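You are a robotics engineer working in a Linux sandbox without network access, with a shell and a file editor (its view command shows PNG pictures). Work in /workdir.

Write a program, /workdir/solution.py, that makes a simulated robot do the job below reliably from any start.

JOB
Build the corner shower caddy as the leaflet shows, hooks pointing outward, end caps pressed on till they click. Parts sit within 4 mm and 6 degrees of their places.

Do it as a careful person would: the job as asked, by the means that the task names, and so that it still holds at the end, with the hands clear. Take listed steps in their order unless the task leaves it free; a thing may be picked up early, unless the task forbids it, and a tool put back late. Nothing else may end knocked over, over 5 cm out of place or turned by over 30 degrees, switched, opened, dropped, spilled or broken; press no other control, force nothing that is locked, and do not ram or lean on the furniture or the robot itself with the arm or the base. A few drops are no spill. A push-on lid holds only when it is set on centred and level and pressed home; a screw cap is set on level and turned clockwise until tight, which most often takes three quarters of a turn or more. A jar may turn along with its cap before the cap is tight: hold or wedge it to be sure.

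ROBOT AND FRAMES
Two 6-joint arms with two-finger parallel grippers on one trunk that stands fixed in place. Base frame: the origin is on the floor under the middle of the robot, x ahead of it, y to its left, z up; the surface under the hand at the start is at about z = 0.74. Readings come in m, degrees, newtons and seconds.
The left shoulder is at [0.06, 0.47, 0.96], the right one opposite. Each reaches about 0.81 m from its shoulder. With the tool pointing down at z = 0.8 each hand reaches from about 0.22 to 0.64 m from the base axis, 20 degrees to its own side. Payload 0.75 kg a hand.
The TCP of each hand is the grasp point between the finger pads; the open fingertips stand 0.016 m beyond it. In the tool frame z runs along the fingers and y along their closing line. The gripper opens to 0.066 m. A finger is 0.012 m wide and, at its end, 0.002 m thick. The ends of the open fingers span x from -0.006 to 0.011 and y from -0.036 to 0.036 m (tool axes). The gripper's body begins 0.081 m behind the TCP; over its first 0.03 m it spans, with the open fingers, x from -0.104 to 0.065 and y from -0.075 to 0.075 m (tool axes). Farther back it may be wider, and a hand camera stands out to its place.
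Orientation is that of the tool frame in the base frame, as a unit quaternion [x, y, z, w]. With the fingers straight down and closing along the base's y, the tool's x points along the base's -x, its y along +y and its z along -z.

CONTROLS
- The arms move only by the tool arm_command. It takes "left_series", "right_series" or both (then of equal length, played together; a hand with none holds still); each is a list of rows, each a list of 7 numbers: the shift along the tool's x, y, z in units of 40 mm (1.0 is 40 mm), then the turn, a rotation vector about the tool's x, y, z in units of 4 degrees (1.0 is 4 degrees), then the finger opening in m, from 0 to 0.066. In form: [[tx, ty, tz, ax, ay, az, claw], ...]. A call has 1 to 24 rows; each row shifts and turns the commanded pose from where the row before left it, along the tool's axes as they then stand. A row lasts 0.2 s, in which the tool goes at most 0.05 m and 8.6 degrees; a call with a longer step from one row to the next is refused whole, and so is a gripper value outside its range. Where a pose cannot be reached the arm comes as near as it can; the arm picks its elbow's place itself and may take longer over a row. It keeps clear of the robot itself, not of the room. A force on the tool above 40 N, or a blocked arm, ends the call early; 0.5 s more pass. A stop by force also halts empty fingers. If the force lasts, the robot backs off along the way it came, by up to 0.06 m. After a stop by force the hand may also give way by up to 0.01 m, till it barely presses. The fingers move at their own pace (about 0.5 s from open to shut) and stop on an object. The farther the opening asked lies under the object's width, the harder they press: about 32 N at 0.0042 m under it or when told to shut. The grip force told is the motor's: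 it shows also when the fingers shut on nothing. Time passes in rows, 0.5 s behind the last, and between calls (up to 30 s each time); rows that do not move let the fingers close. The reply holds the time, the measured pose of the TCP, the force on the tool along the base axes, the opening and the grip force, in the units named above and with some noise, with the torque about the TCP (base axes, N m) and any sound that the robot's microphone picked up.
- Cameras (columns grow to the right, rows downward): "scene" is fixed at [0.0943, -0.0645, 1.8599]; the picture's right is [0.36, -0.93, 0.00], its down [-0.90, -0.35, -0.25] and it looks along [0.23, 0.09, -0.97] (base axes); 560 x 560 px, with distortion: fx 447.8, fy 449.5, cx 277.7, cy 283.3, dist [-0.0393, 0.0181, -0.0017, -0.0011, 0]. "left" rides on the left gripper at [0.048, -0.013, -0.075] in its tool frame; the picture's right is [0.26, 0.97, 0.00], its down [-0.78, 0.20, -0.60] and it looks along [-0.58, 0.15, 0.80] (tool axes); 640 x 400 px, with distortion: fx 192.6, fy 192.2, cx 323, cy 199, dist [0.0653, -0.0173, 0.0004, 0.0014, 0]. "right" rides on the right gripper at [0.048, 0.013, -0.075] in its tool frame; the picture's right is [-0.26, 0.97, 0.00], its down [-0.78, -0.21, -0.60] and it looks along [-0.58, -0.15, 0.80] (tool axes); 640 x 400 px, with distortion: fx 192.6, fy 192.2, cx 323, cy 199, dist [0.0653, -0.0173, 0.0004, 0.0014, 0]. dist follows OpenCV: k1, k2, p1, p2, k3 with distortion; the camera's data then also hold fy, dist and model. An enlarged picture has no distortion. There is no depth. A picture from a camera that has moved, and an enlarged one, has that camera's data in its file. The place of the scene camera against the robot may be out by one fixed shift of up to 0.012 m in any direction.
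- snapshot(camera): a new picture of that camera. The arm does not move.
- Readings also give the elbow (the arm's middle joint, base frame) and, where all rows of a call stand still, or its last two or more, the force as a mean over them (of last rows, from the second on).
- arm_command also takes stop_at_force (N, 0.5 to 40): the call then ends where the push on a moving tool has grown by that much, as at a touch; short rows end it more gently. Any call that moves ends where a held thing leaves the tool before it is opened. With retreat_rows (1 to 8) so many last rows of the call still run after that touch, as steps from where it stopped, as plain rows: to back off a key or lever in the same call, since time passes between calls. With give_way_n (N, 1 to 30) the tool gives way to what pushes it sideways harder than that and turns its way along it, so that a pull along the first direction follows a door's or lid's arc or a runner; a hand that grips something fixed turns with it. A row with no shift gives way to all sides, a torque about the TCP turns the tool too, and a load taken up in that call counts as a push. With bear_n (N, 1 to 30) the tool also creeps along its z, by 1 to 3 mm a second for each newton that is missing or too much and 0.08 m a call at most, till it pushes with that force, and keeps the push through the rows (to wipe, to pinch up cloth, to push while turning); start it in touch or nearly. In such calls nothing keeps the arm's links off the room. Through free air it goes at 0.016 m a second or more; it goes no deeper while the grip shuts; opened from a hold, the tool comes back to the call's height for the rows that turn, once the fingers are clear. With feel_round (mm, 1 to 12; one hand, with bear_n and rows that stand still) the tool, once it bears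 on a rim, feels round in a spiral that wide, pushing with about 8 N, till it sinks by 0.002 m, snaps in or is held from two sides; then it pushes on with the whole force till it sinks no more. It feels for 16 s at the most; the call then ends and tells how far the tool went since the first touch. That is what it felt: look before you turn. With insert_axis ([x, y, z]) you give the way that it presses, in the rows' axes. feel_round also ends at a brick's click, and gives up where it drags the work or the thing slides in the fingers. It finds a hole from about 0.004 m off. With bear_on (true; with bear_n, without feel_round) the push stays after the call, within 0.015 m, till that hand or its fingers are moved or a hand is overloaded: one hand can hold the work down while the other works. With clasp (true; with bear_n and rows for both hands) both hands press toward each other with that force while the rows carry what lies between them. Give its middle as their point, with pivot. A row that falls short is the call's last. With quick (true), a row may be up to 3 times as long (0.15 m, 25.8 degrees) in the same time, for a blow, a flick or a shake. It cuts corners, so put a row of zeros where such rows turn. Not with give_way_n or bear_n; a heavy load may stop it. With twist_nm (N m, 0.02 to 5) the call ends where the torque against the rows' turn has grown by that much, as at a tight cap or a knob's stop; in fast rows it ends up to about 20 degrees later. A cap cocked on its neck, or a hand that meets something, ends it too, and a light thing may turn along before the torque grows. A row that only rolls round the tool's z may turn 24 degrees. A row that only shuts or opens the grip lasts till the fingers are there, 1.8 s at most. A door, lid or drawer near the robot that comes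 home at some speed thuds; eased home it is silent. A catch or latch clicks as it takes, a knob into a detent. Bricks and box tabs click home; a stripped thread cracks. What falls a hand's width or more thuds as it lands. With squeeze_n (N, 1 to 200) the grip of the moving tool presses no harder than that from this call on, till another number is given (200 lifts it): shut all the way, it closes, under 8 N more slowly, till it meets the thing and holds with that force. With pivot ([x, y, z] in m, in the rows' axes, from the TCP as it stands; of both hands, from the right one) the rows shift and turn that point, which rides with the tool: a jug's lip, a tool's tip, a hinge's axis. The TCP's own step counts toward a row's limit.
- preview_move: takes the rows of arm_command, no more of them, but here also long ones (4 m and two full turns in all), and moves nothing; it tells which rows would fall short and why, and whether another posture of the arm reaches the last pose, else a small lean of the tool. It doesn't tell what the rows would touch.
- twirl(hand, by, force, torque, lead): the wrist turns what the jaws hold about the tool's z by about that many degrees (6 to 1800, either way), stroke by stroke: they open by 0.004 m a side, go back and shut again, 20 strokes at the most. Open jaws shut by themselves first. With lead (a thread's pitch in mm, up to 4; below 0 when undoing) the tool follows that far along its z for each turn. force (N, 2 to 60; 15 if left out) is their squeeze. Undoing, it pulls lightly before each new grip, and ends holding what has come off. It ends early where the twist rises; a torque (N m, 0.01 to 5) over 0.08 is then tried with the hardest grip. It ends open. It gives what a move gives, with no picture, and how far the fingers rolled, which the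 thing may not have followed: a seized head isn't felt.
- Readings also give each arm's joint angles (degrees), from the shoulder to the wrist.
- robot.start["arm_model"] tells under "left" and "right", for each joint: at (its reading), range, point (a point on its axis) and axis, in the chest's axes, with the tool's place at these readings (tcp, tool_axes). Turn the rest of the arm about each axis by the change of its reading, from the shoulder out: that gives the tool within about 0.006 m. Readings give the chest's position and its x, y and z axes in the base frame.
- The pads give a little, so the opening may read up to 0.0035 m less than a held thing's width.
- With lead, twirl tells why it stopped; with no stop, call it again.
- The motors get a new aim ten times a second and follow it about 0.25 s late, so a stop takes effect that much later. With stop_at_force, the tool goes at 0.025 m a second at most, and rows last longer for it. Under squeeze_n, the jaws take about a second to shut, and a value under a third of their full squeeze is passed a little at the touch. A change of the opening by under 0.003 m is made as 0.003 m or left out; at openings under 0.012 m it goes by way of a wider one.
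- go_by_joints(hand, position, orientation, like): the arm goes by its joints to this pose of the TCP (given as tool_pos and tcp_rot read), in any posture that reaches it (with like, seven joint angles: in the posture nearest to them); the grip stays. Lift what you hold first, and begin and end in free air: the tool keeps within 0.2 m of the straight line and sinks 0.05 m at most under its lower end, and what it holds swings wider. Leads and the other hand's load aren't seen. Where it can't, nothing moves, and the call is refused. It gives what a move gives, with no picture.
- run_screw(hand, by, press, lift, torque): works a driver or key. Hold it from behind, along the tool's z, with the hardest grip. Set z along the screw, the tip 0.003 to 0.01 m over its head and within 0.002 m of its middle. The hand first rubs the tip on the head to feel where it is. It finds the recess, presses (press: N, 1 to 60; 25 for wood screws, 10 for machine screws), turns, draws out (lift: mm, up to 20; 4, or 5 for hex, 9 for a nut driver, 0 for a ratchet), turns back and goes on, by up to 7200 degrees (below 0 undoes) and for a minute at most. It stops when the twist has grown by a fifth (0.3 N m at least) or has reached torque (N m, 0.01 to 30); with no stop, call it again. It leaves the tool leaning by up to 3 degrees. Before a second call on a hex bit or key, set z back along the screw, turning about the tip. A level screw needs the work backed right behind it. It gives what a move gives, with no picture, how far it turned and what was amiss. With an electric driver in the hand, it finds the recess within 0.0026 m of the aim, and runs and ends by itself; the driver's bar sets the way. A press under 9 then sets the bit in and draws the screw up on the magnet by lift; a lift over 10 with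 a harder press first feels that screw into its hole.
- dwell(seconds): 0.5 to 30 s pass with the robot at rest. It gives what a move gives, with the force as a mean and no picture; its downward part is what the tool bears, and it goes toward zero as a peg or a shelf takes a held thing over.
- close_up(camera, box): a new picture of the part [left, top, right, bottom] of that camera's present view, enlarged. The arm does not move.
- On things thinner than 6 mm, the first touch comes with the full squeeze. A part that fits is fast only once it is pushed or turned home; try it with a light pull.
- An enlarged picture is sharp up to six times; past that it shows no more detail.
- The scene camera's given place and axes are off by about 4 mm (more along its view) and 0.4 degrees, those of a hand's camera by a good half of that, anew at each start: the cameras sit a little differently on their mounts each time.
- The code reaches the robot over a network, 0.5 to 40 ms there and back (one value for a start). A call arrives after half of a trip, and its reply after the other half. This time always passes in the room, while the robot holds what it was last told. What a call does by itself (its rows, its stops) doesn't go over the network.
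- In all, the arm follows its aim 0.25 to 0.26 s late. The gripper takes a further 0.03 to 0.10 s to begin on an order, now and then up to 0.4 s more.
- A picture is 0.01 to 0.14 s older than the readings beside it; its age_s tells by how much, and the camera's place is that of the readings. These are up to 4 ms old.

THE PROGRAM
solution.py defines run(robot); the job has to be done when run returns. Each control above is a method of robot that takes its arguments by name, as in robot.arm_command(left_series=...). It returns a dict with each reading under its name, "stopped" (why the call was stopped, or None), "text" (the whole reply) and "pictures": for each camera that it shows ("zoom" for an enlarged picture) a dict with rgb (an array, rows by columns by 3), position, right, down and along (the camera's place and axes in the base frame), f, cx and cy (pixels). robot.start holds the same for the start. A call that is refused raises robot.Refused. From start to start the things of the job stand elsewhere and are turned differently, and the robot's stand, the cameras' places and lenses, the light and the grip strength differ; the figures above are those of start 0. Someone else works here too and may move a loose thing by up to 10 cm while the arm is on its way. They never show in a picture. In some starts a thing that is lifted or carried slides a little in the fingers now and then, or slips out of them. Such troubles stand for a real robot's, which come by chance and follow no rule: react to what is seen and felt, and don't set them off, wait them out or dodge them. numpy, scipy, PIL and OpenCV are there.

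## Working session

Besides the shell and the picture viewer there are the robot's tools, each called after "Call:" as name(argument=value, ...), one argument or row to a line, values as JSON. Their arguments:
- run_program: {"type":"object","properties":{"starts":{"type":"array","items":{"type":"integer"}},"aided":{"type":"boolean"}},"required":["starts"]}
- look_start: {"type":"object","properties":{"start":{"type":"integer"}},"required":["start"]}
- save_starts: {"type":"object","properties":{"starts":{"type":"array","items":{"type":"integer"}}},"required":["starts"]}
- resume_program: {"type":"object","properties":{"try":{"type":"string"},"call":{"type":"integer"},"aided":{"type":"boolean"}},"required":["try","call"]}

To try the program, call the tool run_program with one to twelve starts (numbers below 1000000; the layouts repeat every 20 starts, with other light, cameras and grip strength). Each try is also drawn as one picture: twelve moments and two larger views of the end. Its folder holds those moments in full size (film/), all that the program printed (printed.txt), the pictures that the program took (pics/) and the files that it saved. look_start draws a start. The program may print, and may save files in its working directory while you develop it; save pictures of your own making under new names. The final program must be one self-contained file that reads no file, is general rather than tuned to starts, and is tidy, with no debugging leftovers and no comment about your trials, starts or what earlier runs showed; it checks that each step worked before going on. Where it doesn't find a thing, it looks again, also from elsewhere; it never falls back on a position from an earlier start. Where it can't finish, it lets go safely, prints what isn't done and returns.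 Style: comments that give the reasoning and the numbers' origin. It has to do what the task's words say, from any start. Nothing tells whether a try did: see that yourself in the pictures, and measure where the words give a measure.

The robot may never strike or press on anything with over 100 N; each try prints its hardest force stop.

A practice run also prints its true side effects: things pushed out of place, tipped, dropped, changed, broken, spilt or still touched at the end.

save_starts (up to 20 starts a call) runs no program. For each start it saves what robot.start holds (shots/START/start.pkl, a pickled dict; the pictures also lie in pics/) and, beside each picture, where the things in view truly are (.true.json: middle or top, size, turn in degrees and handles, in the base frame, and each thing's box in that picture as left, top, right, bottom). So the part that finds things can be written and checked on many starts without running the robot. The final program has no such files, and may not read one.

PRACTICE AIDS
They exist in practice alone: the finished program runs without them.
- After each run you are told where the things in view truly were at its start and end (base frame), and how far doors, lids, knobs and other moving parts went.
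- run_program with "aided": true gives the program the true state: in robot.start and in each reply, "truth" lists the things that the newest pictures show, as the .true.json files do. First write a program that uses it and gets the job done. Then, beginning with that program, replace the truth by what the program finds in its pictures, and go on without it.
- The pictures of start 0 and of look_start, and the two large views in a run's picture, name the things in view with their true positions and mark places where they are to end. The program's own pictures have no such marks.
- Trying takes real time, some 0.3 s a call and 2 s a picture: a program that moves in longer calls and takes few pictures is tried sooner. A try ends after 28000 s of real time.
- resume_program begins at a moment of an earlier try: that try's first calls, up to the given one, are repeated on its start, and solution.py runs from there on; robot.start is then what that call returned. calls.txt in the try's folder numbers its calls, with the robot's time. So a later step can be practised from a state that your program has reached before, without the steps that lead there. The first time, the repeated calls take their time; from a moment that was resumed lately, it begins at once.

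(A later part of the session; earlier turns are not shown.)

```bash
cd /workdir && for s in 60 61 62 63 64; do echo == $s; grep -E "RESULT|FALLEN|ROUGH|TEXT" runs/033_start$s/log.txt | grep -v "scans 1 tilt [0-4] plain" | sed -E 's/^ *([0-9]+) +[0-9]+ +/\1 /; s/ \[[^]]*\] ([0-9.-]+)$/ h\1/; s/there is no way to take the .*/noway/' | cut -c1-110; done
```

```text
== 60
55 TEXT ['heard: thud']
61 FALLEN long leg 0.36 [0.46 0.44 0.85] 87 h117.19
65 FALLEN long leg 0.63 [0.4  0.29 0.64] 29 h10.49
70 FALLEN long leg 0.56 [0.44 0.31 0.65] 37 h10.18
74 FALLEN long leg 0.4 [0.44 0.33 0.89] 109 h113.2
81 FALLEN long leg 0.38 [0.3  0.3  0.86] 94 h114.91
85 FALLEN long leg 0.37 [0.47 0.33 0.86] 99 h112.77
92 FALLEN long leg 0.44 [0.39 0.22 0.74] 91 h10.33
96 FALLEN long leg 0.44 [0.49 0.3  0.78] 105 h13.99
96 RESULT MISHAP long leg GAVE UP
118 FALLEN hook 0.77 [ 0.31 -0.31  0.78] 21 h29.43
118 RESULT hook scans 1 tilt 21 None
118 ROUGH hook
122 RESULT MISHAP hook the hook is not where it was
144 FALLEN end cap 0.93 [ 0.24 -0.21  0.75] 88 h12.61
144 RESULT end cap scans 1 tilt 88 None
144 ROUGH end cap
152 RESULT MISHAP end cap the fingers missed the end cap
162 TEXT ['heard: thud']
169 RESULT drain grid scans 2 tilt 0 plain
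177 TEXT ['heard: thud']
191 TEXT ['heard: thud']
201 FALLEN brush pot 0.72 [ 0.32 -0.22  0.76] 88 h16.7
208 FALLEN brush pot 0.77 [ 0.32 -0.22  0.76] 87 h21.39
208 RESULT brush pot scans 3 tilt 87 plain
230 FALLEN short leg 0.39 [0.18 0.14 0.83] 115 h66.06
234 FALLEN short leg 0.34 [0.28 0.33 0.85] 80 h116.13
241 FALLEN short leg 0.47 [0.3  0.07 0.79] 96 h22.19
245 FALLEN short leg 0.31 [0.19 0.15 0.79] 88 h60.29
252 FALLEN short leg 0.51 [0.35 0.22 0.78] 20 h116.06
256 FALLEN short leg 0.41 [0.36 0.23 0.79] 105 h25.15
263 FALLEN short leg 0.41 [0.3  0.07 0.78] 93 h7.42
267 FALLEN short leg 0.43 [0.44 0.19 0.78] 119 h7.69
267 RESULT MISHAP short leg GAVE UP
290 FALLEN hook 0.63 [ 0.34 -0.41  0.74] 60 h13.09
294 FALLEN hook 0.64 [ 0.29 -0.32  0.77] 4 h14.33
302 FALLEN hook 0.46 [ 0.33 -0.41  0.75] 11 h9.93
306 FALLEN hook 0.84 [ 0.31 -0.31  0.75] 179 h19.96
306 RESULT hook scans 2 tilt 179 makeshift
312 TEXT ['stopped in row 5 (right hand): the force on the tool passed its limit at 41 N (the readings are fro
312 RESULT MISHAP soap the right arm stopped in row 5 (right hand): the force on the tool passed its limit at 
323 TEXT ['heard: thud']
330 RESULT drip pan scans 2 tilt 0 plain
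== 61
91 FALLEN hook 0.93 [ 0.52 -0.41  0.75] 88 h5.21
91 RESULT hook scans 2 tilt 88 makeshift
112 FALLEN end cap 0.72 [ 0.43 -0.25  0.75] 79 h10.93
116 FALLEN end cap 0.83 [ 0.39 -0.12  0.73] 92 h19.09
116 RESULT end cap scans 1 tilt 92 None
116 RESULT MISHAP end cap noway
127 TEXT ['heard: thud']
137 FALLEN drain grid 0.59 [ 0.36 -0.12  0.75] 8 h20.66
141 RESULT drain grid scans 3 tilt 0 plain
149 TEXT ['heard: thud']
164 TEXT ['heard: thud']
174 FALLEN brush pot 0.72 [ 0.41 -0.38  0.76] 88 h24.81
183 FALLEN brush pot 0.7 [ 0.41 -0.38  0.76] 87 h25.47
183 RESULT MISHAP brush pot GAVE UP
208 FALLEN short leg 0.42 [0.45 0.05 0.77] 87 h37.12
212 FALLEN short leg 0.59 [0.61 0.18 0.74] 92 h7.53
220 FALLEN short leg 0.41 [0.42 0.06 0.76] 66 h41.01
224 FALLEN short leg 0.52 [0.55 0.29 0.73] 58 h40.04
231 FALLEN short leg 0.41 [ 0.44 -0.    0.77] 92 h31.68
235 FALLEN short leg 0.5 [0.57 0.27 0.71] 41 h32.65
242 FALLEN short leg 0.48 [0.45 0.01 0.75] 75 h31.49
246 FALLEN short leg 0.27 [ 0.17 -0.03  0.75] 85 h17.84
246 RESULT MISHAP short leg GAVE UP
269 FALLEN hook 0.39 [ 0.38 -0.36  0.76] 96 h23.01
277 FALLEN hook 0.49 [ 0.39 -0.39  0.77] 113 h25.38
285 FALLEN hook 0.4 [ 0.38 -0.35  0.76] 73 h26.1
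289 RESULT MISHAP hook GAVE UP
298 TEXT ['stopped in row 7 (right hand): the held thing left the tool; the commanded pose is now the measured
298 RESULT MISHAP soap the right arm stopped in row 7 (right hand): the held thing left the tool; the commande
310 TEXT ['heard: thud']
317 RESULT drip pan scans 2 tilt 0 plain
== 62
53 TEXT ['heard: thud, thud']
60 FALLEN long leg 0.56 [0.54 0.26 0.75] 94 h9.52
67 FALLEN long leg 0.52 [0.63 0.36 0.67] 38 h9.02
70 FALLEN long leg 0.41 [0.59 0.23 0.67] 53 h10.17
76 FALLEN long leg 0.31 [0.28 0.56 0.73] 24 h94.88
80 FALLEN long leg 0.31 [0.13 0.5  0.79] 78 h61.87
87 FALLEN long leg 0.62 [0.68 0.4  0.73] 81 h8.87
91 FALLEN long leg 0.58 [0.62 0.29 0.68] 57 h11.29
91 RESULT MISHAP long leg GAVE UP
113 FALLEN hook 0.89 [ 0.4  -0.43  0.76] 88 h18.6
113 RESULT hook scans 1 tilt 88 None
113 ROUGH hook
123 RESULT MISHAP hook the hook has turned too far in the fingers
149 FALLEN end cap 0.92 [ 0.32 -0.24  0.75] 87 h8.07
149 RESULT end cap scans 1 tilt 87 makeshift
158 TEXT ['heard: thud']
165 RESULT drain grid scans 2 tilt 0 plain
173 TEXT ['heard: thud']
180 RESULT soap pan scans 2 tilt 0 plain
189 TEXT ['heard: thud']
199 FALLEN brush pot 0.74 [ 0.41 -0.44  0.77] 88 h14.11
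199 RESULT brush pot scans 2 tilt 88 None
199 ROUGH brush pot
209 RESULT MISHAP brush pot the fingers missed the brush pot
234 FALLEN short leg 0.61 [0.42 0.37 0.68] 10 h17.9
238 FALLEN short leg 0.57 [0.62 0.33 0.69] 48 h7.04
245 FALLEN short leg 0.62 [0.4  0.39 0.71] 23 h36.46
249 FALLEN short leg 0.52 [0.61 0.41 0.74] 73 h6.56
256 FALLEN short leg 0.68 [0.4  0.33 0.73] 82 h17.68
260 FALLEN short leg 0.55 [0.62 0.36 0.68] 32 h6.75
263 RESULT short leg scans 4 tilt 0 plain
284 FALLEN hook 0.48 [ 0.38 -0.42  0.75] 65 h12.78
288 FALLEN hook 0.93 [ 0.54 -0.45  0.75] 87 h12.1
288 RESULT hook scans 1 tilt 87 makeshift
297 TEXT ['heard: thud']
304 RESULT soap scans 2 tilt 0 plain
314 TEXT ['heard: thud']
321 RESULT drip pan scans 2 tilt 0 plain
== 63
56 FALLEN long leg 0.45 [0.55 0.33 0.67] 39 h11.66
60 FALLEN long leg 0.87 [0.38 0.4  0.77] 101 h10.91
60 RESULT long leg scans 1 tilt 101 plain
81 FALLEN hook 0.92 [ 0.51 -0.45  0.75] 89 h8.21
81 RESULT hook scans 1 tilt 89 makeshift
102 FALLEN end cap 0.96 [ 0.34 -0.32  0.75] 86 h9.12
102 RESULT end cap scans 1 tilt 86 makeshift
111 TEXT ['heard: thud']
119 FALLEN drain grid 0.43 [ 0.27 -0.11  0.74] 74 h14.67
123 RESULT drain grid scans 2 tilt 0 plain
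132 TEXT ['heard: thud']
146 TEXT ['heard: thud']
156 FALLEN brush pot 0.86 [ 0.48 -0.33  0.76] 89 h12.3
156 RESULT brush pot scans 2 tilt 89 makeshift
193 FALLEN hook 0.9 [ 0.4  -0.46  0.76] 86 h12.71
193 RESULT hook scans 1 tilt 86 makeshift
202 TEXT ['heard: thud']
209 RESULT soap scans 2 tilt 0 plain
217 TEXT ['heard: thud']
224 RESULT drip pan scans 2 tilt 0 plain
== 64
74 FALLEN hook 0.56 [ 0.46 -0.34  0.74] 50 h5.54
82 FALLEN hook 0.89 [ 0.46 -0.33  0.75] 87 h6.52
82 RESULT hook scans 2 tilt 87 makeshift
98 RESULT end cap scans 1 tilt 5 plain
101 RESULT MISHAP drain grid the drain grid is not where it was
111 TEXT ['heard: thud']
118 RESULT soap pan scans 2 tilt 0 plain
127 TEXT ['heard: thud']
155 FALLEN short leg 0.45 [ 0.36 -0.02  0.72] 41 h37.57
159 FALLEN short leg 0.5 [0.5  0.23 0.72] 44 h53.99
167 FALLEN short leg 0.51 [0.44 0.05 0.77] 73 h37.06
171 FALLEN short leg 0.37 [0.5  0.23 0.73] 61 h56.36
179 FALLEN short leg 0.51 [0.55 0.13 0.74] 73 h34.91
183 FALLEN short leg 0.48 [0.54 0.28 0.7 ] 60 h6.56
190 FALLEN short leg 0.45 [0.54 0.14 0.74] 47 h54.31
194 FALLEN short leg 0.46 [0.36 0.07 0.79] 90 h42.77
194 RESULT MISHAP short leg GAVE UP
216 FALLEN hook 0.6 [ 0.41 -0.5   0.76] 78 h12.53
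219 FALLEN hook 0.5 [ 0.4  -0.54  0.75] 33 h2.89
227 FALLEN hook 0.9 [ 0.4  -0.54  0.75] 104 h2.85
227 RESULT hook scans 2 tilt 104 makeshift
238 TEXT ['heard: thud']
245 RESULT soap scans 2 tilt 0 plain
257 TEXT ['heard: thud']
264 RESULT drip pan scans 2 tilt 0 plain
```

```bash
cd /workdir && r=runs/033_start; python3 mont.py /tmp/m.jpg 4 0.6 ${r}60/v/0230[ab]_fallen.jpg ${r}60/v/0241[ab]_fallen.jpg ${r}61/v/0208[ab]_fallen.jpg ${r}64/v/0155[ab]_fallen.jpg ${r}64/v/0194[ab]_fallen.jpg ${r}61/v/0174[ab]_fallen.jpg ${r}61/v/0269[ab]_fallen.jpg ${r}64/v/0074[ab]_fallen.jpg ${r}64/v/0216[ab]_fallen.jpg ${r}60/v/0290[ab]_fallen.jpg
```

```text
(no output)
```

View /tmp/m.jpg

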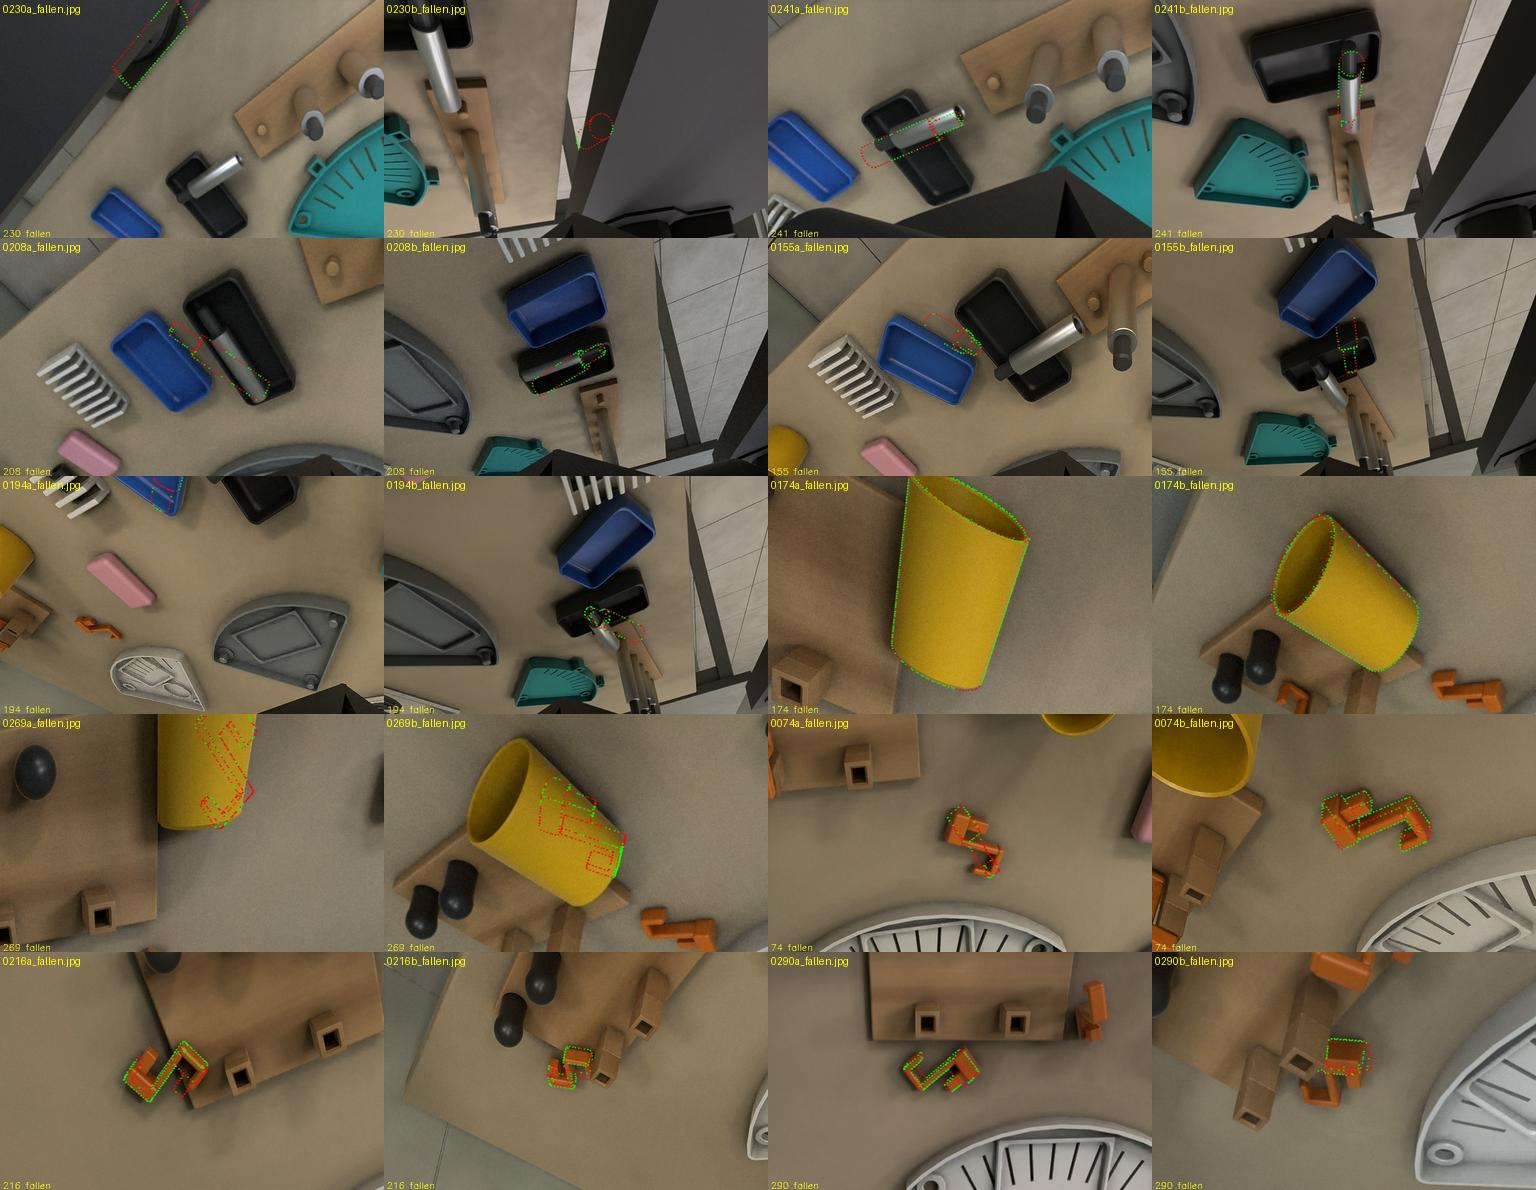

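```bash
cd /workdir && cat > /tmp/e.py <<'E'
import sys,re;sys.path.insert(0,'dev');from sub import *
sub(W,'''        start, fits, seen = self.estimate.save(), [], apply(inv(views[1].T), line)
''','''        eye = views[0].T
        self.match(views, self.known(), self.standing())
        line = apply(views[0].T @ inv(eye), line)
        start, fits, seen = self.estimate.save(), [], apply(inv(views[1].T), line)
''')
E
python3 /tmp/e.py; cat > dev/tpair.py <<'E'
import sys,glob,time;sys.path.insert(0,'/workdir/dev')
import harness,numpy as np,os
m=harness.load();m.dev.out='/tmp/tp';os.makedirs('/tmp/tp/v',exist_ok=True)
_n=m.dev.note;m.dev.note=lambda *a:_n(*a) if 'match' not in a[0] else 0
class R: n=0
for a in sys.argv[1:]:
    s,n=a.split('/');f=sorted(glob.glob(f'/workdir/runs/*_start{s}/v/{int(n):04d}_pair.pkl'))[-1]
    b,(t,views,line,truth)=m.dev.unsnap(f,None);m.dev.truth=truth;R.n=int(n);m.dev.robot=R
    b.make_out(t,views,line)
E
export OMP_NUM_THREADS=1; timeout 550 python3 dev/tpair.py 64/74 64/216 64/219 60/290 > /tmp/a.txt 2>&1 & timeout 550 python3 dev/tpair.py 60/118 60/294 60/302 61/112 > /tmp/b.txt 2>&1; wait; cat /tmp/a.txt /tmp/b.txt | cut -c1-150; awk '$1>=144 && $1<=152' runs/033_start60/log.txt | grep -E "choose|look|at grasp|width|truth" | cut -c1-150;  awk '$1>=199 && $1<=209' runs/033_start62/log.txt | grep -E "choose|look|at grasp|width|truth" | cut -c1-150; awk '$1>=113 && $1<=123' runs/033_start62/log.txt | grep -E "choose|look|at grasp|width|truth|travel" | cut -c1-150
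```

```text
 74   16    FALLEN hook 0.87 [ 0.45 -0.33  0.75] 87 [ 9.22 -1.27  0.63 -0.79  0.    9.02] 5.5
 74   16   truth hook [3.83 2.66 0.58] yaw 1.58 tilt 86.58 87
216   31    FALLEN hook 0.9 [ 0.4  -0.54  0.75] 104 [ 8.83  3.1  -0.78 -4.54  0.32  0.53] 15.08
216   31   truth hook [8.86 2.91 0.54] yaw -168.14 tilt 104.19 104
219   45    FALLEN hook 0.89 [ 0.4  -0.54  0.75] 104 [ 8.47  8.64  3.37  8.43 -1.49 -0.  ] 2.97
219   45   truth hook [8.67 3.6  0.78] yaw -167.64 tilt 104.06 104
290   60    FALLEN hook 0.94 [ 0.34 -0.4   0.75] 87 [ 4.2  -2.99  2.18 -1.42 -2.57 -0.75] 9.47
290   60   truth hook [-4.83  1.2   1.01] yaw -0.36 tilt 86.78 87
118   16    FALLEN hook 0.8 [ 0.29 -0.32  0.78] 31 [ 1.29  1.07  1.8  -0.54  3.92  1.36] 28.85
118   16   truth hook [-2.7  -0.17 -0.23] yaw -2.91 tilt 31.5 180
294   34    FALLEN hook 0.64 [ 0.29 -0.32  0.77] 5 [ 2.56  2.3  -1.89  2.62  2.46 -1.74] 12.98
294   34   truth hook [-2.41  1.75 -0.67] yaw 0.2 tilt 4.7 180
302   53    FALLEN hook 0.46 [ 0.33 -0.41  0.75] 14 [-2.81 -0.75 -2.32 -4.12 -4.91 -3.01] 8.51
302   53   truth hook [ 2.29  1.29 -5.35] yaw 95.47 tilt 13.61 87
112   61    FALLEN end cap 0.74 [ 0.43 -0.25  0.75] 78 [2.33 1.49 0.64 2.69 2.39 1.25] 10.31
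144  622  choose end cap 5.59 ('right', (array([ 8., -9., 26.]), 88, 11.68561908915483))
147  638   look pick end cap [0.91] rest [0.]
150  640   at grasp [-0.89 -0.12 -0.45]
151  640   width 0.0 11.69 [-0.76  0.39 -0.65] 26.0
199  644   truth brush pot [7.79 2.92 0.18] yaw -0.0 tilt 88.21 88
199  646   truth brush pot [7.79 2.92 0.18] yaw -0.0 tilt 88.21 88
199  680  choose brush pot 6.9 ('right', (array([  4., -25.,  20.]), 88, 14.584645080785219))
202  697   look pick brush pot [0.85] rest [0.85]
202  697   truth brush pot [7.4  2.78 2.41] yaw 0.0 tilt 87.33 88
207  700   at grasp [0.19 0.21 0.45]
208  702   width 0.0 14.58 [3.35 0.09 3.55] 23.7
113  442   truth hook [6.19 1.08 0.48] yaw 0.83 tilt 87.94 87
113  442   truth hook [6.19 1.08 0.48] yaw 0.83 tilt 87.94 87
113  454  choose hook 20.92 ('right', (array([ -2., -14., -12.]), 88, 47.40955395525226))
113  454   travel left [0.34 0.33 1.03] room 25.0 via 1.01 [-26. -18. 116.  -2.  67.  -1.]
114  463   travel right [ 0.4  -0.45  0.8 ] room 21.43 via 0.8 [  2.  18. 122.   1.  42. -27.]
116  464   look pick hook [0.9] rest [0.85]
116  464   truth hook [5.98 1.25 0.6 ] yaw 1.02 tilt 88.1 87
119  466   at grasp [-0.03  1.62  0.98]
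120  468   width 36.7 47.41 [-0.45  1.53  0.08] 30.7
120  472   travel right [ 0.44 -0.57  0.81] room 20.23 via 0.84 [ -19.   14.  137.  124.   11. -109.]
123  480   look hover hook [0.74] rest [0.]
123  480   truth hook [ 6.08  0.22 -0.2 ] yaw -13.67 tilt 52.42 56
```

```bash
cd /workdir && cat > /tmp/e.py <<'E'
import sys,re;sys.path.insert(0,'dev');from sub import *
sub(W,"random.choice([2, 18]))","random.choice([2, 2, 18, 70]))")
sub(W,"for trial in range(1000)]","for trial in range(1600)]")
sub(W,"def rests(self, lean=15)","def rests(self, lean=25)")
sub(W,'''        if agreement > 0.73:
            return True
''','''        # A small thing fits many a blob, or itself the wrong way round.
        if agreement > (0.82 if thing in self.hooks + self.caps else 0.69) and thing.bottom > TABLE_Z - 0.005:
            return True
''')
sub(W,'''    def loosen(self, sigma):
        """A thing's''','''    @property
    def bottom(self):
        return apply(self.T, self.cloud)[:, 2].min()

    def loosen(self, sigma):
        """A thing's''')
cut(T,'def rough_holds(','def pushes(','''def rough_holds(thing):
    """Pinches from above across a thing as it happens to lie, with its widest part between the pads.
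    The narrower it is there, the less it will swivel."""
    cloud, found = apply(thing.T, thing.cloud), []
    top = np.r_[cloud.mean(0)[:2], cloud[:, 2].max()]
    for heading, tilt, depth, along in product(range(0, 360, 15), (0, 25), (3, 6, 10, 16, 26), (-12, 0, 12)):
        pinch = lifted(aimed(top, heading, tilt), -depth) @ shift(along)
        x, y, z = apply(inv(pinch), cloud).T / MM
        pads, tips = (y[(np.abs(x) < 6) & (z < end)] for end in (1, 6))
        if len(pads) > 8 and 8 < np.ptp(tips) < min(57, np.ptp(pads) + 1):
            width = np.ptp(tips)
            found.append(Hold(inv(thing.T) @ pinch @ shift(0, tips.min() + width / 2), width, width + 10,
                              width / 4 + abs(along) / 8 + tilt / 25, give=12))
    return found


''')
cut(T,'    def unload(self','    def draw_base','''    def unload(self, arm):
        """Set down what the hand holds where that is easiest: upright, or else lying, or else
        leaning towards its underside or just as it is, so that it tips over by itself."""
        bench, thing, obstacles = self.bench, arm.held, self.bench.obstacles()
        bench.retire(bench.other(arm))
        leans = [between(thing.T, flat(thing.T), lean / max(35, tilt_of(thing.T)))[:3, :3] for lean in (35, 0)]
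        rests, tool = thing.rests(), inv(thing.T) @ arm.hand.T
        ways = [(4 * bool(rank), rest) for rank, rest in enumerate(rests)]
        ways += [(cost, pose(-(thing.cloud @ R[2]).min() * UP, R)) for cost, R in zip((8, 12), leans)]
        cost, tips_over, T = min(((cost + self.best_turn(arm, thing, T, tool, arm.width + 4, obstacles)[0], cost > 4, T)
                                  for cost, rest in ways for T in self.spots(thing, arm, rest)),
                                 key=lambda option: option[0], default=(np.inf, False, None))
        if cost == np.inf:
            raise Mishap(f"there is no room to set the {thing.name} down")
        self.set_down(arm, T)
        if tips_over:
            bench.lose(thing)

''')
s=open(T).read().replace('self.unload(arm, arm.held.rests())\n','self.unload(arm)\n').replace('self.unload(plan[0], [])','self.unload(plan[0])');open(T,'w').write(s)
E
python3 /tmp/e.py; cat > /tmp/t.py <<'E'
import sys,glob,time;sys.path.insert(0,'/workdir/dev')
import harness,numpy as np,os
m=harness.load();m.dev.quiet=True
ims=[]
for f in sorted(glob.glob('/workdir/runs/03[0-3]*/v/*_wide.pkl')):
    n=int(f.split('/')[-1][:4]);run=f.split('/')[3]
    L=[l for l in open(f'/workdir/runs/{run}/log.txt') if 'DROPPING' in l and int(l.split()[0])<n]
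    if not L or 'leg' not in L[-1] or n-int(L[-1].split()[0])>32: continue
    b,(v,arm,miss,truth)=m.dev.unsnap(f,None);b.table_tone={}
    t=[t for t in miss if 'leg' in t.name]
    x=[x for x in truth if 'leg' in x['name'] and (x.get('tilt') or 0)>30 and x['centre'][2]>.7]
    if not t or not x: continue
    t=t[0];c=np.array(x[0]['centre']);out=[]
    for col in (None,(150,150,150),(190,190,190),(230,230,230)):
        if col: t.colour=col;t.mark=t.cloud*[.4,.4,.6]
        p=b.stray_patches(t,v);d=m.length((p-c)[:,:2])
        out.append((len(p),int(np.argmax(d<(.08 if col is None else .045))) if (d<(.08 if col is None else .045)).any() else None))
    print(run,n,out)
    u=v.pixels(m.apply(m.inv(v.T),c)).astype(int);im=np.pad(v.rgb,((60,60),(60,60),(0,0)))[u[1]:u[1]+120,u[0]:u[0]+120]
    if im.shape[:2]==(120,120): ims.append(im)
harness.sheet(ims,'/tmp/m.jpg',10)
E
OMP_NUM_THREADS=1 timeout 500 python3 /tmp/t.py
```

```text
031_start20 163 [(2, None), (1, 0), (0, None), (0, None)]
031_start20 167 [(4, 0), (1, 0), (1, 0), (1, 0)]
031_start20 170 [(4, None), (0, None), (0, None), (0, None)]
031_start20 173 [(4, None), (1, 0), (1, 0), (1, None)]
031_start20 177 [(4, 0), (1, 0), (0, None), (0, None)]
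031_start20 179 [(2, None), (0, None), (0, None), (0, None)]
031_start20 181 [(5, 0), (1, 0), (1, 0), (1, 0)]
031_start20 185 [(1, 0), (3, 1), (1, 0), (1, 0)]
033_start60 225 [(3, None), (1, 0), (1, 0), (1, 0)]
033_start60 228 [(4, 0), (2, None), (1, None), (2, 0)]
033_start60 232 [(4, 0), (2, None), (1, None), (0, None)]
033_start60 237 [(7, 0), (1, 0), (1, 0), (0, None)]
033_start60 239 [(0, None), (0, None), (0, None), (1, None)]
033_start60 243 [(3, 0), (2, None), (2, 0), (2, 0)]
033_start60 248 [(4, None), (1, 0), (1, 0), (1, 0)]
033_start60 250 [(4, 0), (2, None), (1, None), (1, None)]
033_start60 254 [(1, None), (1, None), (1, None), (1, None)]
033_start61 203 [(6, 0), (0, None), (0, None), (0, None)]
033_start61 206 [(4, 0), (0, None), (0, None), (0, None)]
033_start61 210 [(1, None), (0, None), (0, None), (0, None)]
033_start61 215 [(7, 0), (1, 0), (0, None), (0, None)]
033_start61 218 [(4, 0), (0, None), (0, None), (0, None)]
033_start61 222 [(1, None), (0, None), (0, None), (0, None)]
033_start61 227 [(7, 0), (0, None), (0, None), (0, None)]
033_start61 229 [(2, None), (0, None), (0, None), (0, None)]
033_start61 233 [(1, None), (0, None), (0, None), (0, None)]
033_start63 51 [(3, 1), (1, 0), (2, 0), (2, 0)]
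033_start63 54 [(3, None), (0, None), (0, None), (0, None)]
033_start63 58 [(5, 0), (1, 0), (1, 0), (1, 0)]
033_start63 172 [(6, None), (0, None), (0, None), (0, None)]
033_start64 150 [(6, 0), (1, 0), (1, 0), (1, 0)]
033_start64 153 [(5, 0), (1, None), (1, None), (0, None)]
033_start64 157 [(2, 0), (1, None), (1, None), (0, None)]
033_start64 162 [(6, 0), (2, 0), (1, 0), (2, 0)]
033_start64 165 [(5, 0), (1, None), (1, None), (0, None)]
033_start64 169 [(2, 0), (1, None), (0, None), (0, None)]
033_start64 174 [(4, None), (2, 0), (2, 0), (1, 0)]
033_start64 177 [(3, 0), (1, None), (0, None), (0, None)]
```

View /tmp/m.jpg

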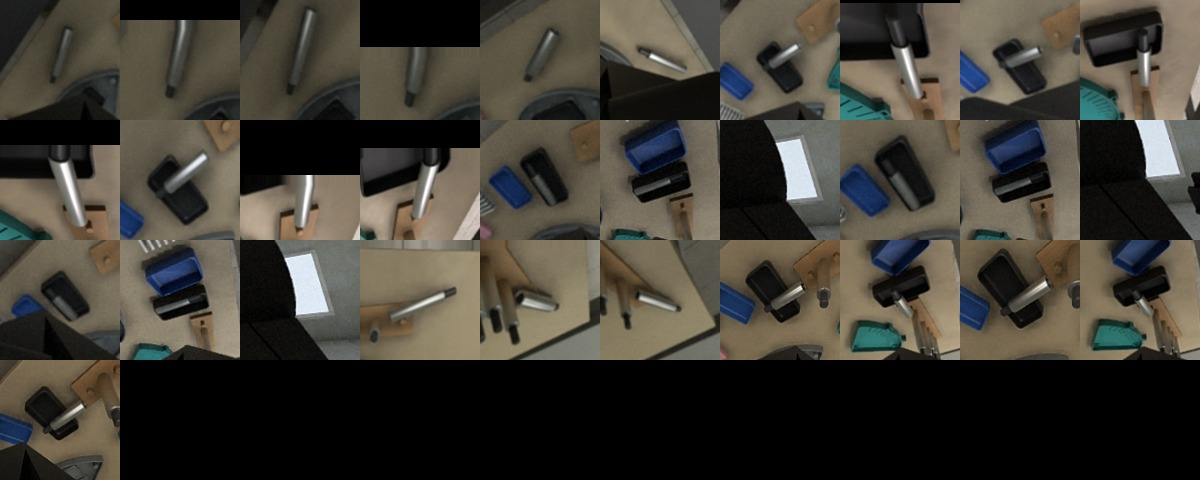

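```bash
cd /workdir && cat > /tmp/e.py <<'E'
import sys,re;sys.path.insert(0,'dev');from sub import *
sub(P,"STEEL = (170, 165, 150)  # mirrors its surroundings, so its tone is never relied on","STEEL = (150, 150, 150)  # where it glints; elsewhere it mirrors its surroundings")
sub(W,'''        self.name, self.period = name, period
        self.cloud = surface(solids, 4)
        # What catches the eye: the whole thing, but of a steel leg only its dark spigot.
        self.colour = next(solid.colour for solid in solids if solid.colour is not STEEL)
        self.mark = surface([solid for solid in solids if solid.colour is self.colour], 4)
''','''        self.name, self.period, self.colour = name, period, solids[0].colour
        self.cloud = surface(solids, 4)
        self.middle, self.size = self.cloud.mean(0), np.cbrt(np.ptp(self.cloud, 0).prod())
''')
sub(W,'''        middle, found = self.cloud.mean(0), []
        hull = ConvexHull(np.concatenate([solid.vertices for solid in self.solids]) - middle)
''','''        hull, found = ConvexHull(np.concatenate([solid.vertices for solid in self.solids]) - self.middle), []
''')
sub(W,"R @ middle, R)","R @ self.middle, R)")
s=open(W).read().replace('np.ptp(thing.mark, 0).mean()','thing.size').replace("length(thing.cloud - thing.mark.mean(0))","length(thing.cloud - thing.middle)").replace("apply(T, mark)","apply(T, thing.middle)").replace("with its mark near","with its middle near");open(W,'w').write(s)
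sub(W,"random, rests, mark = self.estimate.random, [np.eye(4), *thing.rests(8)], thing.mark.mean(0)","random, rests = self.estimate.random, [np.eye(4), *thing.rests(8)]")
sub(W,"(size > 0.35)","(size > 0.3)")
sub(W,"1.5 * MM + thing.size / 10","1.5 * MM + np.ptp(thing.cloud, 0).mean() / 10")
sub(W,'''        """Like unexplained, but what stands in front of the point says nothing against the thing being there."""''','''        """Like unexplained, but nothing speaks against the thing where it would be hidden, or if it is a mirror."""''')
sub(W,"hidden = np.float32(depth < apply(inv(view.T), point)[2])","hidden = np.float32((depth < apply(inv(view.T), point)[2]) | (thing.colour is STEEL))")
sub('dev/harness.py',"k in('solids','cloud','holds')","k in('solids','cloud','holds','colour')")
sub('dev/harness.py',"        return bench,extra","        bench.__dict__.setdefault('table_tone',{})\n        return bench,extra")
sub('dev/patch.py',"order=[b.long_legs[0],b.hooks[0],b.caps[0],b.grid,b.soap_pan,b.pot,b.short_legs[2],b.hooks[1],b.soap,b.drip_pan]","order=[b.hooks[0],b.caps[0],b.pot,*sorted(b.legs,key=lambda l:l.T[1,3])[:3:2]]")
sub('dev/patch.py',"T=shift(0,-np.sign","T=shift(15*(t in b.legs),-np.sign")
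E
python3 /tmp/e.py; grep -n "\.mark\b" dev/s*.py; python3 build.py; export OMP_NUM_THREADS=1; timeout 550 python3 dev/tpair.py 60/118 60/294 60/302 > /tmp/a.txt 2>&1 & timeout 550 python3 dev/tpair.py 61/174 63/60 > /tmp/b.txt 2>&1; wait; cat /tmp/a.txt /tmp/b.txt | cut -c1-150; python3 - <<'E'
import sys;sys.path.insert(0,'/workdir/dev')
from why import *
b,F=last('032_start32')
for t in b.things[:11]+[b.caps[0],b.long_legs[0]]: print(t.name,[round(tilt_of(r)) for r in t.rests()],[round(tilt_of(r)) for r in t.rests(8)])
E
```

```text
118   24    FALLEN hook 0.73 [ 0.31 -0.31  0.76] 19 [2.72 1.16 2.33 1.56 2.73 0.87] 31.79
118   24   truth hook [ -1.13   1.25 -14.41] yaw 178.32 tilt 18.83 180
294   44    FALLEN hook 0.83 [ 0.31 -0.31  0.75] 179 [7.14 7.28 0.6  7.08 2.84 0.14] 11.54
294   45   truth hook [-3.85  0.74  0.31] yaw -158.2 tilt 179.21 180
302   66    FALLEN hook 0.93 [ 0.34 -0.41  0.75] 87 [10.94 -1.45 -2.   -2.41 -1.91 -3.78] 8.51
302   66   truth hook [-3.51  0.58  0.53] yaw -0.03 tilt 86.81 87
174   23    FALLEN brush pot 0.69 [ 0.41 -0.38  0.76] 88 [ 3.08  0.62 -0.52 -0.59  0.06  3.68] 24.58
174   23   truth brush pot [ 2.86 -3.43  1.09] yaw -0.0 tilt 87.7 88
 60   35    FALLEN long leg 0.23 [0.36 0.42 0.92] 117 [-3.35 -3.86 -3.83 -3.72 -3.08 -2.99] 141.09
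 60   35   truth long leg [-50.46 -15.85 135.62] yaw 0.0 tilt 117.27 101
hook shelf [0, 180] [0, 180]
soap shelf [0, 180] [0, 180]
base [0, 180] [0, 180]
soap pan [0, 180] [0, 180, 87]
drip pan [0, 180] [0, 180, 87]
brush pot [0, 87, 180] [0, 87, 180]
soap [0, 90] [0, 90, 90]
drain grid [0, 180, 90, 90] [0, 180, 90, 90]
board [0, 154] [0, 154]
rack [0, 180] [0, 180, 90]
hook [87, 87, 122, 51] [0, 87, 87, 122, 51]
end cap [0, 88] [0, 88, 173]
long leg [90] [0, 90]
```

```bash
cd /workdir && cat > /tmp/e.py <<'E'
import sys,re;sys.path.insert(0,'dev');from sub import *
sub(W,"0.82 if thing in self.hooks + self.caps else 0.69","0.81 if thing in self.hooks + self.caps else 0.66")
sub(W,'''        point = line[cv2.remap(patch, np.float32(views[1].pixels(seen[None])), None, cv2.INTER_LINEAR).argmax()]
''','''        along = cv2.remap(patch, np.float32(views[1].pixels(seen[None])), None, cv2.INTER_LINEAR)
        point = line[np.argmax(along - np.linspace(0, 0.7, len(line)) ** 2)]  # low down is likelier
''')
sub(T,'''        ways = [(4 * bool(rank), rest) for rank, rest in enumerate(rests)]
''','''        ways = [(0, rests[0])] + [(4, rest) for rest in rests[1:] if apply(rest - rests[0], thing.middle)[2] < MM]
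''')
E
python3 /tmp/e.py; python3 build.py
```

```text
(no output)
```

Call:
run_program(
  starts=[60,62,65,66,67],
  aided=true,
)

```text
start 60: the program ran to its end; ended at 371 s after 172 calls; force stops 0; side effects: cc hook0 on the floor; picture: runs/034_start60/film.png
truly, at the start (base frame, m): caddy base middle [0.503, -0.004, 0.753], turned -91.0 degrees; hook shelf middle [0.46, 0.277, 0.75], turned -91.0 degrees; soap shelf middle [0.468, -0.336, 0.75], turned -93.0 degrees; long leg middle [0.32, 0.445, 0.812], turned -93.0 degrees; short leg middle [0.317, 0.395, 0.797], turned -93.0 degrees; long leg middle [0.311, 0.295, 0.812], turned -93.0 degrees; short leg middle [0.314, 0.345, 0.797], turned -93.0 degrees; long leg middle [0.308, 0.246, 0.812], turned -93.0 degrees; short leg middle [0.305, 0.196, 0.797], turned -93.0 degrees; flannel hook middle [0.289, -0.371, 0.777], turned -95.0 degrees; flannel hook middle [0.283, -0.43, 0.777], turned -95.0 degrees; drip pan middle [0.329, 0.098, 0.751], turned -6.0 degrees; soap pan middle [0.286, -0.013, 0.75], turned 5.0 degrees; drain grid middle [0.338, -0.107, 0.752], turned 17.0 degrees; rose soap middle [0.274, -0.19, 0.75], turned 5.0 degrees; brush pot middle [0.322, -0.279, 0.775], turned -80.0 degrees
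truly, at the end (base frame, m): caddy base middle [0.503, -0.004, 0.753], turned -91.0 degrees; hook shelf middle [0.46, 0.277, 0.75], turned -91.0 degrees; soap shelf middle [0.468, -0.336, 0.75], turned -93.0 degrees; long leg middle [0.319, 0.445, 0.812], turned -94.0 degrees; short leg middle [0.316, 0.396, 0.797], turned -94.0 degrees; long leg middle [0.318, 0.282, 0.812], turned -94.0 degrees; short leg middle [0.313, 0.346, 0.797], turned -94.0 degrees; long leg middle [0.306, 0.246, 0.812], turned -94.0 degrees; short leg middle [0.193, 0.139, 0.75], turned 41.0 degrees; flannel hook middle [0.283, -0.43, 0.777], turned -94.0 degrees; drip pan middle [0.329, 0.098, 0.751], turned -6.0 degrees; soap pan middle [0.286, -0.013, 0.75], turned 5.0 degrees; drain grid middle [0.338, -0.107, 0.752], turned 17.0 degrees; rose soap middle [0.274, -0.19, 0.75], turned 5.0 degrees; brush pot middle [0.228, -0.31, 0.78], turned -71.0 degrees; end cap middle [0.291, -0.299, 0.751], turned 58.0 degrees

start 62: the program ran to its end; ended at 313 s after 145 calls; force stops 0; side effects: none; picture: runs/034_start62/film.png
truly, at the start (base frame, m): caddy base middle [0.605, -0.026, 0.753], turned -97.0 degrees; hook shelf middle [0.628, 0.281, 0.75], turned -110.0 degrees; soap shelf middle [0.598, -0.36, 0.75], turned -77.0 degrees; long leg middle [0.403, 0.447, 0.812], turned -84.0 degrees; short leg middle [0.409, 0.397, 0.797], turned -84.0 degrees; long leg middle [0.42, 0.298, 0.812], turned -84.0 degrees; short leg middle [0.414, 0.348, 0.797], turned -84.0 degrees; long leg middle [0.425, 0.248, 0.812], turned -84.0 degrees; short leg middle [0.43, 0.199, 0.797], turned -84.0 degrees; flannel hook middle [0.416, -0.403, 0.777], turned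 -77.0 degrees; flannel hook middle [0.429, -0.462, 0.777], turned -77.0 degrees; drip pan middle [0.381, 0.088, 0.751], turned 20.0 degrees; soap pan middle [0.363, -0.055, 0.75], turned -10.0 degrees; drain grid middle [0.444, -0.166, 0.752], turned 20.0 degrees; rose soap middle [0.355, -0.197, 0.75], turned -7.0 degrees; brush pot middle [0.367, -0.272, 0.775], turned -107.0 degrees
truly, at the end (base frame, m): caddy base middle [0.605, -0.026, 0.753], turned -97.0 degrees; hook shelf middle [0.628, 0.281, 0.75], turned -110.0 degrees; soap shelf middle [0.599, -0.36, 0.75], turned -77.0 degrees; long leg middle [0.403, 0.449, 0.812], turned -84.0 degrees; short leg middle [0.408, 0.399, 0.797], turned -84.0 degrees; long leg middle [0.428, 0.289, 0.812], turned -84.0 degrees; short leg middle [0.413, 0.349, 0.797], turned -84.0 degrees; long leg middle [0.423, 0.25, 0.812], turned -84.0 degrees; short leg middle [0.437, 0.168, 0.787], turned -83.0 degrees; flannel hook middle [0.503, -0.317, 0.757], turned -118.0 degrees; flannel hook middle [0.429, -0.462, 0.777], turned -78.0 degrees; drip pan middle [0.381, 0.088, 0.751], turned 20.0 degrees; soap pan middle [0.363, -0.055, 0.75], turned -10.0 degrees; drain grid middle [0.444, -0.166, 0.752], turned 20.0 degrees; rose soap middle [0.355, -0.197, 0.75], turned -7.0 degrees; brush pot middle [0.443, -0.326, 0.764], turned 54.0 degrees

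start 65: the program ran to its end; ended at 414 s after 165 calls; force stops 0; side effects: none; picture: runs/034_start65/film.png
truly, at the start (base frame, m): caddy base middle [0.607, -0.011, 0.753], turned -83.0 degrees; hook shelf middle [0.561, 0.307, 0.75], turned -99.0 degrees; soap shelf middle [0.587, -0.374, 0.75], turned -95.0 degrees; long leg middle [0.364, 0.417, 0.812], turned -85.0 degrees; short leg middle [0.368, 0.367, 0.797], turned -85.0 degrees; long leg middle [0.377, 0.267, 0.812], turned -85.0 degrees; short leg middle [0.372, 0.317, 0.797], turned -85.0 degrees; long leg middle [0.381, 0.217, 0.812], turned -85.0 degrees; short leg middle [0.385, 0.168, 0.797], turned -85.0 degrees; flannel hook middle [0.39, -0.38, 0.777], turned -79.0 degrees; flannel hook middle [0.402, -0.439, 0.777], turned -79.0 degrees; drip pan middle [0.376, 0.081, 0.751], turned -8.0 degrees; soap pan middle [0.397, -0.01, 0.75], turned -7.0 degrees; drain grid middle [0.362, -0.111, 0.752], turned 13.0 degrees; rose soap middle [0.35, -0.195, 0.75], turned -18.0 degrees; brush pot middle [0.405, -0.266, 0.775], turned -87.0 degrees
truly, at the end (base frame, m): caddy base middle [0.607, -0.011, 0.753], turned -83.0 degrees; hook shelf middle [0.561, 0.307, 0.75], turned -99.0 degrees; soap shelf middle [0.587, -0.374, 0.75], turned -95.0 degrees; long leg middle [0.363, 0.417, 0.812], turned -86.0 degrees; short leg middle [0.367, 0.368, 0.797], turned -86.0 degrees; long leg middle [0.447, 0.243, 0.754], turned -124.0 degrees; short leg middle [0.37, 0.318, 0.797], turned -86.0 degrees; long leg middle [0.378, 0.218, 0.812], turned -86.0 degrees; short leg middle [0.438, 0.163, 0.754], turned -93.0 degrees; flannel hook middle [0.448, -0.365, 0.746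], turned 175.0 degrees; flannel hook middle [0.401, -0.439, 0.777], turned -79.0 degrees; drip pan middle [0.376, 0.081, 0.751], turned -8.0 degrees; soap pan middle [0.397, -0.01, 0.75], turned -7.0 degrees; drain grid middle [0.362, -0.111, 0.752], turned 13.0 degrees; rose soap middle [0.35, -0.195, 0.75], turned -18.0 degrees; brush pot middle [0.46, -0.293, 0.764], turned -111.0 degrees

start 66: the program ran to its end; ended at 337 s after 157 calls; force stops 0; side effects: none; picture: runs/034_start66/film.png
truly, at the start (base frame, m): caddy base middle [0.614, -0.029, 0.753], turned -84.0 degrees; hook shelf middle [0.578, 0.289, 0.75], turned -64.0 degrees; soap shelf middle [0.597, -0.367, 0.75], turned -97.0 degrees; long leg middle [0.357, 0.426, 0.812], turned -83.0 degrees; short leg middle [0.363, 0.376, 0.797], turned -83.0 degrees; long leg middle [0.375, 0.277, 0.812], turned -83.0 degrees; short leg middle [0.369, 0.327, 0.797], turned -83.0 degrees; long leg middle [0.381, 0.227, 0.812], turned -83.0 degrees; short leg middle [0.387, 0.178, 0.797], turned -83.0 degrees; flannel hook middle [0.416, -0.428, 0.777], turned -101.0 degrees; flannel hook middle [0.404, -0.486, 0.777], turned -101.0 degrees; drip pan middle [0.39, 0.073, 0.751], turned -12.0 degrees; soap pan middle [0.422, -0.012, 0.75], turned 2.0 degrees; drain grid middle [0.409, -0.097, 0.752], turned -16.0 degrees; rose soap middle [0.434, -0.168, 0.75], turned 3.0 degrees; brush pot middle [0.439, -0.273, 0.775], turned -65.0 degrees
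truly, at the end (base frame, m): caddy base middle [0.614, -0.029, 0.753], turned -84.0 degrees; hook shelf middle [0.578, 0.289, 0.75], turned -64.0 degrees; soap shelf middle [0.597, -0.367, 0.75], turned -97.0 degrees; long leg middle [0.357, 0.427, 0.812], turned -84.0 degrees; short leg middle [0.362, 0.377, 0.797], turned -84.0 degrees; long leg middle [0.389, 0.246, 0.812], turned -83.0 degrees; short leg middle [0.368, 0.328, 0.797], turned -84.0 degrees; long leg middle [0.379, 0.228, 0.812], turned -83.0 degrees; short leg middle [0.398, 0.163, 0.797], turned -84.0 degrees; flannel hook middle [0.517, -0.491, 0.746], turned 76.0 degrees; flannel hook middle [0.402, -0.487, 0.777], turned -101.0 degrees; drip pan middle [0.39, 0.073, 0.751], turned -12.0 degrees; soap pan middle [0.422, -0.012, 0.75], turned 2.0 degrees; drain grid middle [0.409, -0.097, 0.752], turned -16.0 degrees; rose soap middle [0.434, -0.168, 0.75], turned 3.0 degrees; brush pot middle [0.436, -0.273, 0.775], turned -66.0 degrees

start 67: the program ran to its end; ended at 319 s after 142 calls; force stops 0; side effects: none; picture: runs/034_start67/film.png
truly, at the start (base frame, m): caddy base middle [0.607, -0.017, 0.753], turned -95.0 degrees; hook shelf middle [0.588, 0.323, 0.75], turned -102.0 degrees; soap shelf middle [0.582, -0.325, 0.75], turned -96.0 degrees; long leg middle [0.39, 0.388, 0.812], turned -82.0 degrees; short leg middle [0.397, 0.338, 0.797], turned -82.0 degrees; long leg middle [0.41, 0.239, 0.812], turned -82.0 degrees; short leg middle [0.403, 0.289, 0.797], turned -82.0 degrees; long leg middle [0.417, 0.19, 0.812], turned -82.0 degrees; short leg middle [0.423, 0.14, 0.797], turned -82.0 degrees; flannel hook middle [0.41, -0.42, 0.777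], turned -75.0 degrees; flannel hook middle [0.425, -0.478, 0.777], turned -75.0 degrees; drip pan middle [0.363, 0.063, 0.751], turned 1.0 degrees; soap pan middle [0.384, -0.014, 0.75], turned -1.0 degrees; drain grid middle [0.417, -0.104, 0.752], turned 12.0 degrees; rose soap middle [0.366, -0.18, 0.75], turned -25.0 degrees; brush pot middle [0.427, -0.292, 0.775], turned -85.0 degrees
truly, at the end (base frame, m): caddy base middle [0.607, -0.017, 0.753], turned -95.0 degrees; hook shelf middle [0.588, 0.323, 0.75], turned -102.0 degrees; soap shelf middle [0.582, -0.325, 0.75], turned -96.0 degrees; long leg middle [0.389, 0.39, 0.812], turned -83.0 degrees; short leg middle [0.396, 0.34, 0.797], turned -83.0 degrees; long leg middle [0.419, 0.211, 0.812], turned -85.0 degrees; short leg middle [0.402, 0.291, 0.797], turned -83.0 degrees; long leg middle [0.414, 0.192, 0.812], turned -84.0 degrees; short leg middle [0.433, 0.125, 0.797], turned -83.0 degrees; flannel hook middle [0.347, -0.35, 0.746], turned 122.0 degrees; flannel hook middle [0.425, -0.478, 0.777], turned -75.0 degrees; drip pan middle [0.363, 0.063, 0.751], turned 1.0 degrees; soap pan middle [0.384, -0.014, 0.75], turned -1.0 degrees; drain grid middle [0.417, -0.104, 0.752], turned 12.0 degrees; rose soap middle [0.364, -0.177, 0.75], turned -24.0 degrees; brush pot middle [0.408, -0.248, 0.764], turned -7.0 degrees
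```

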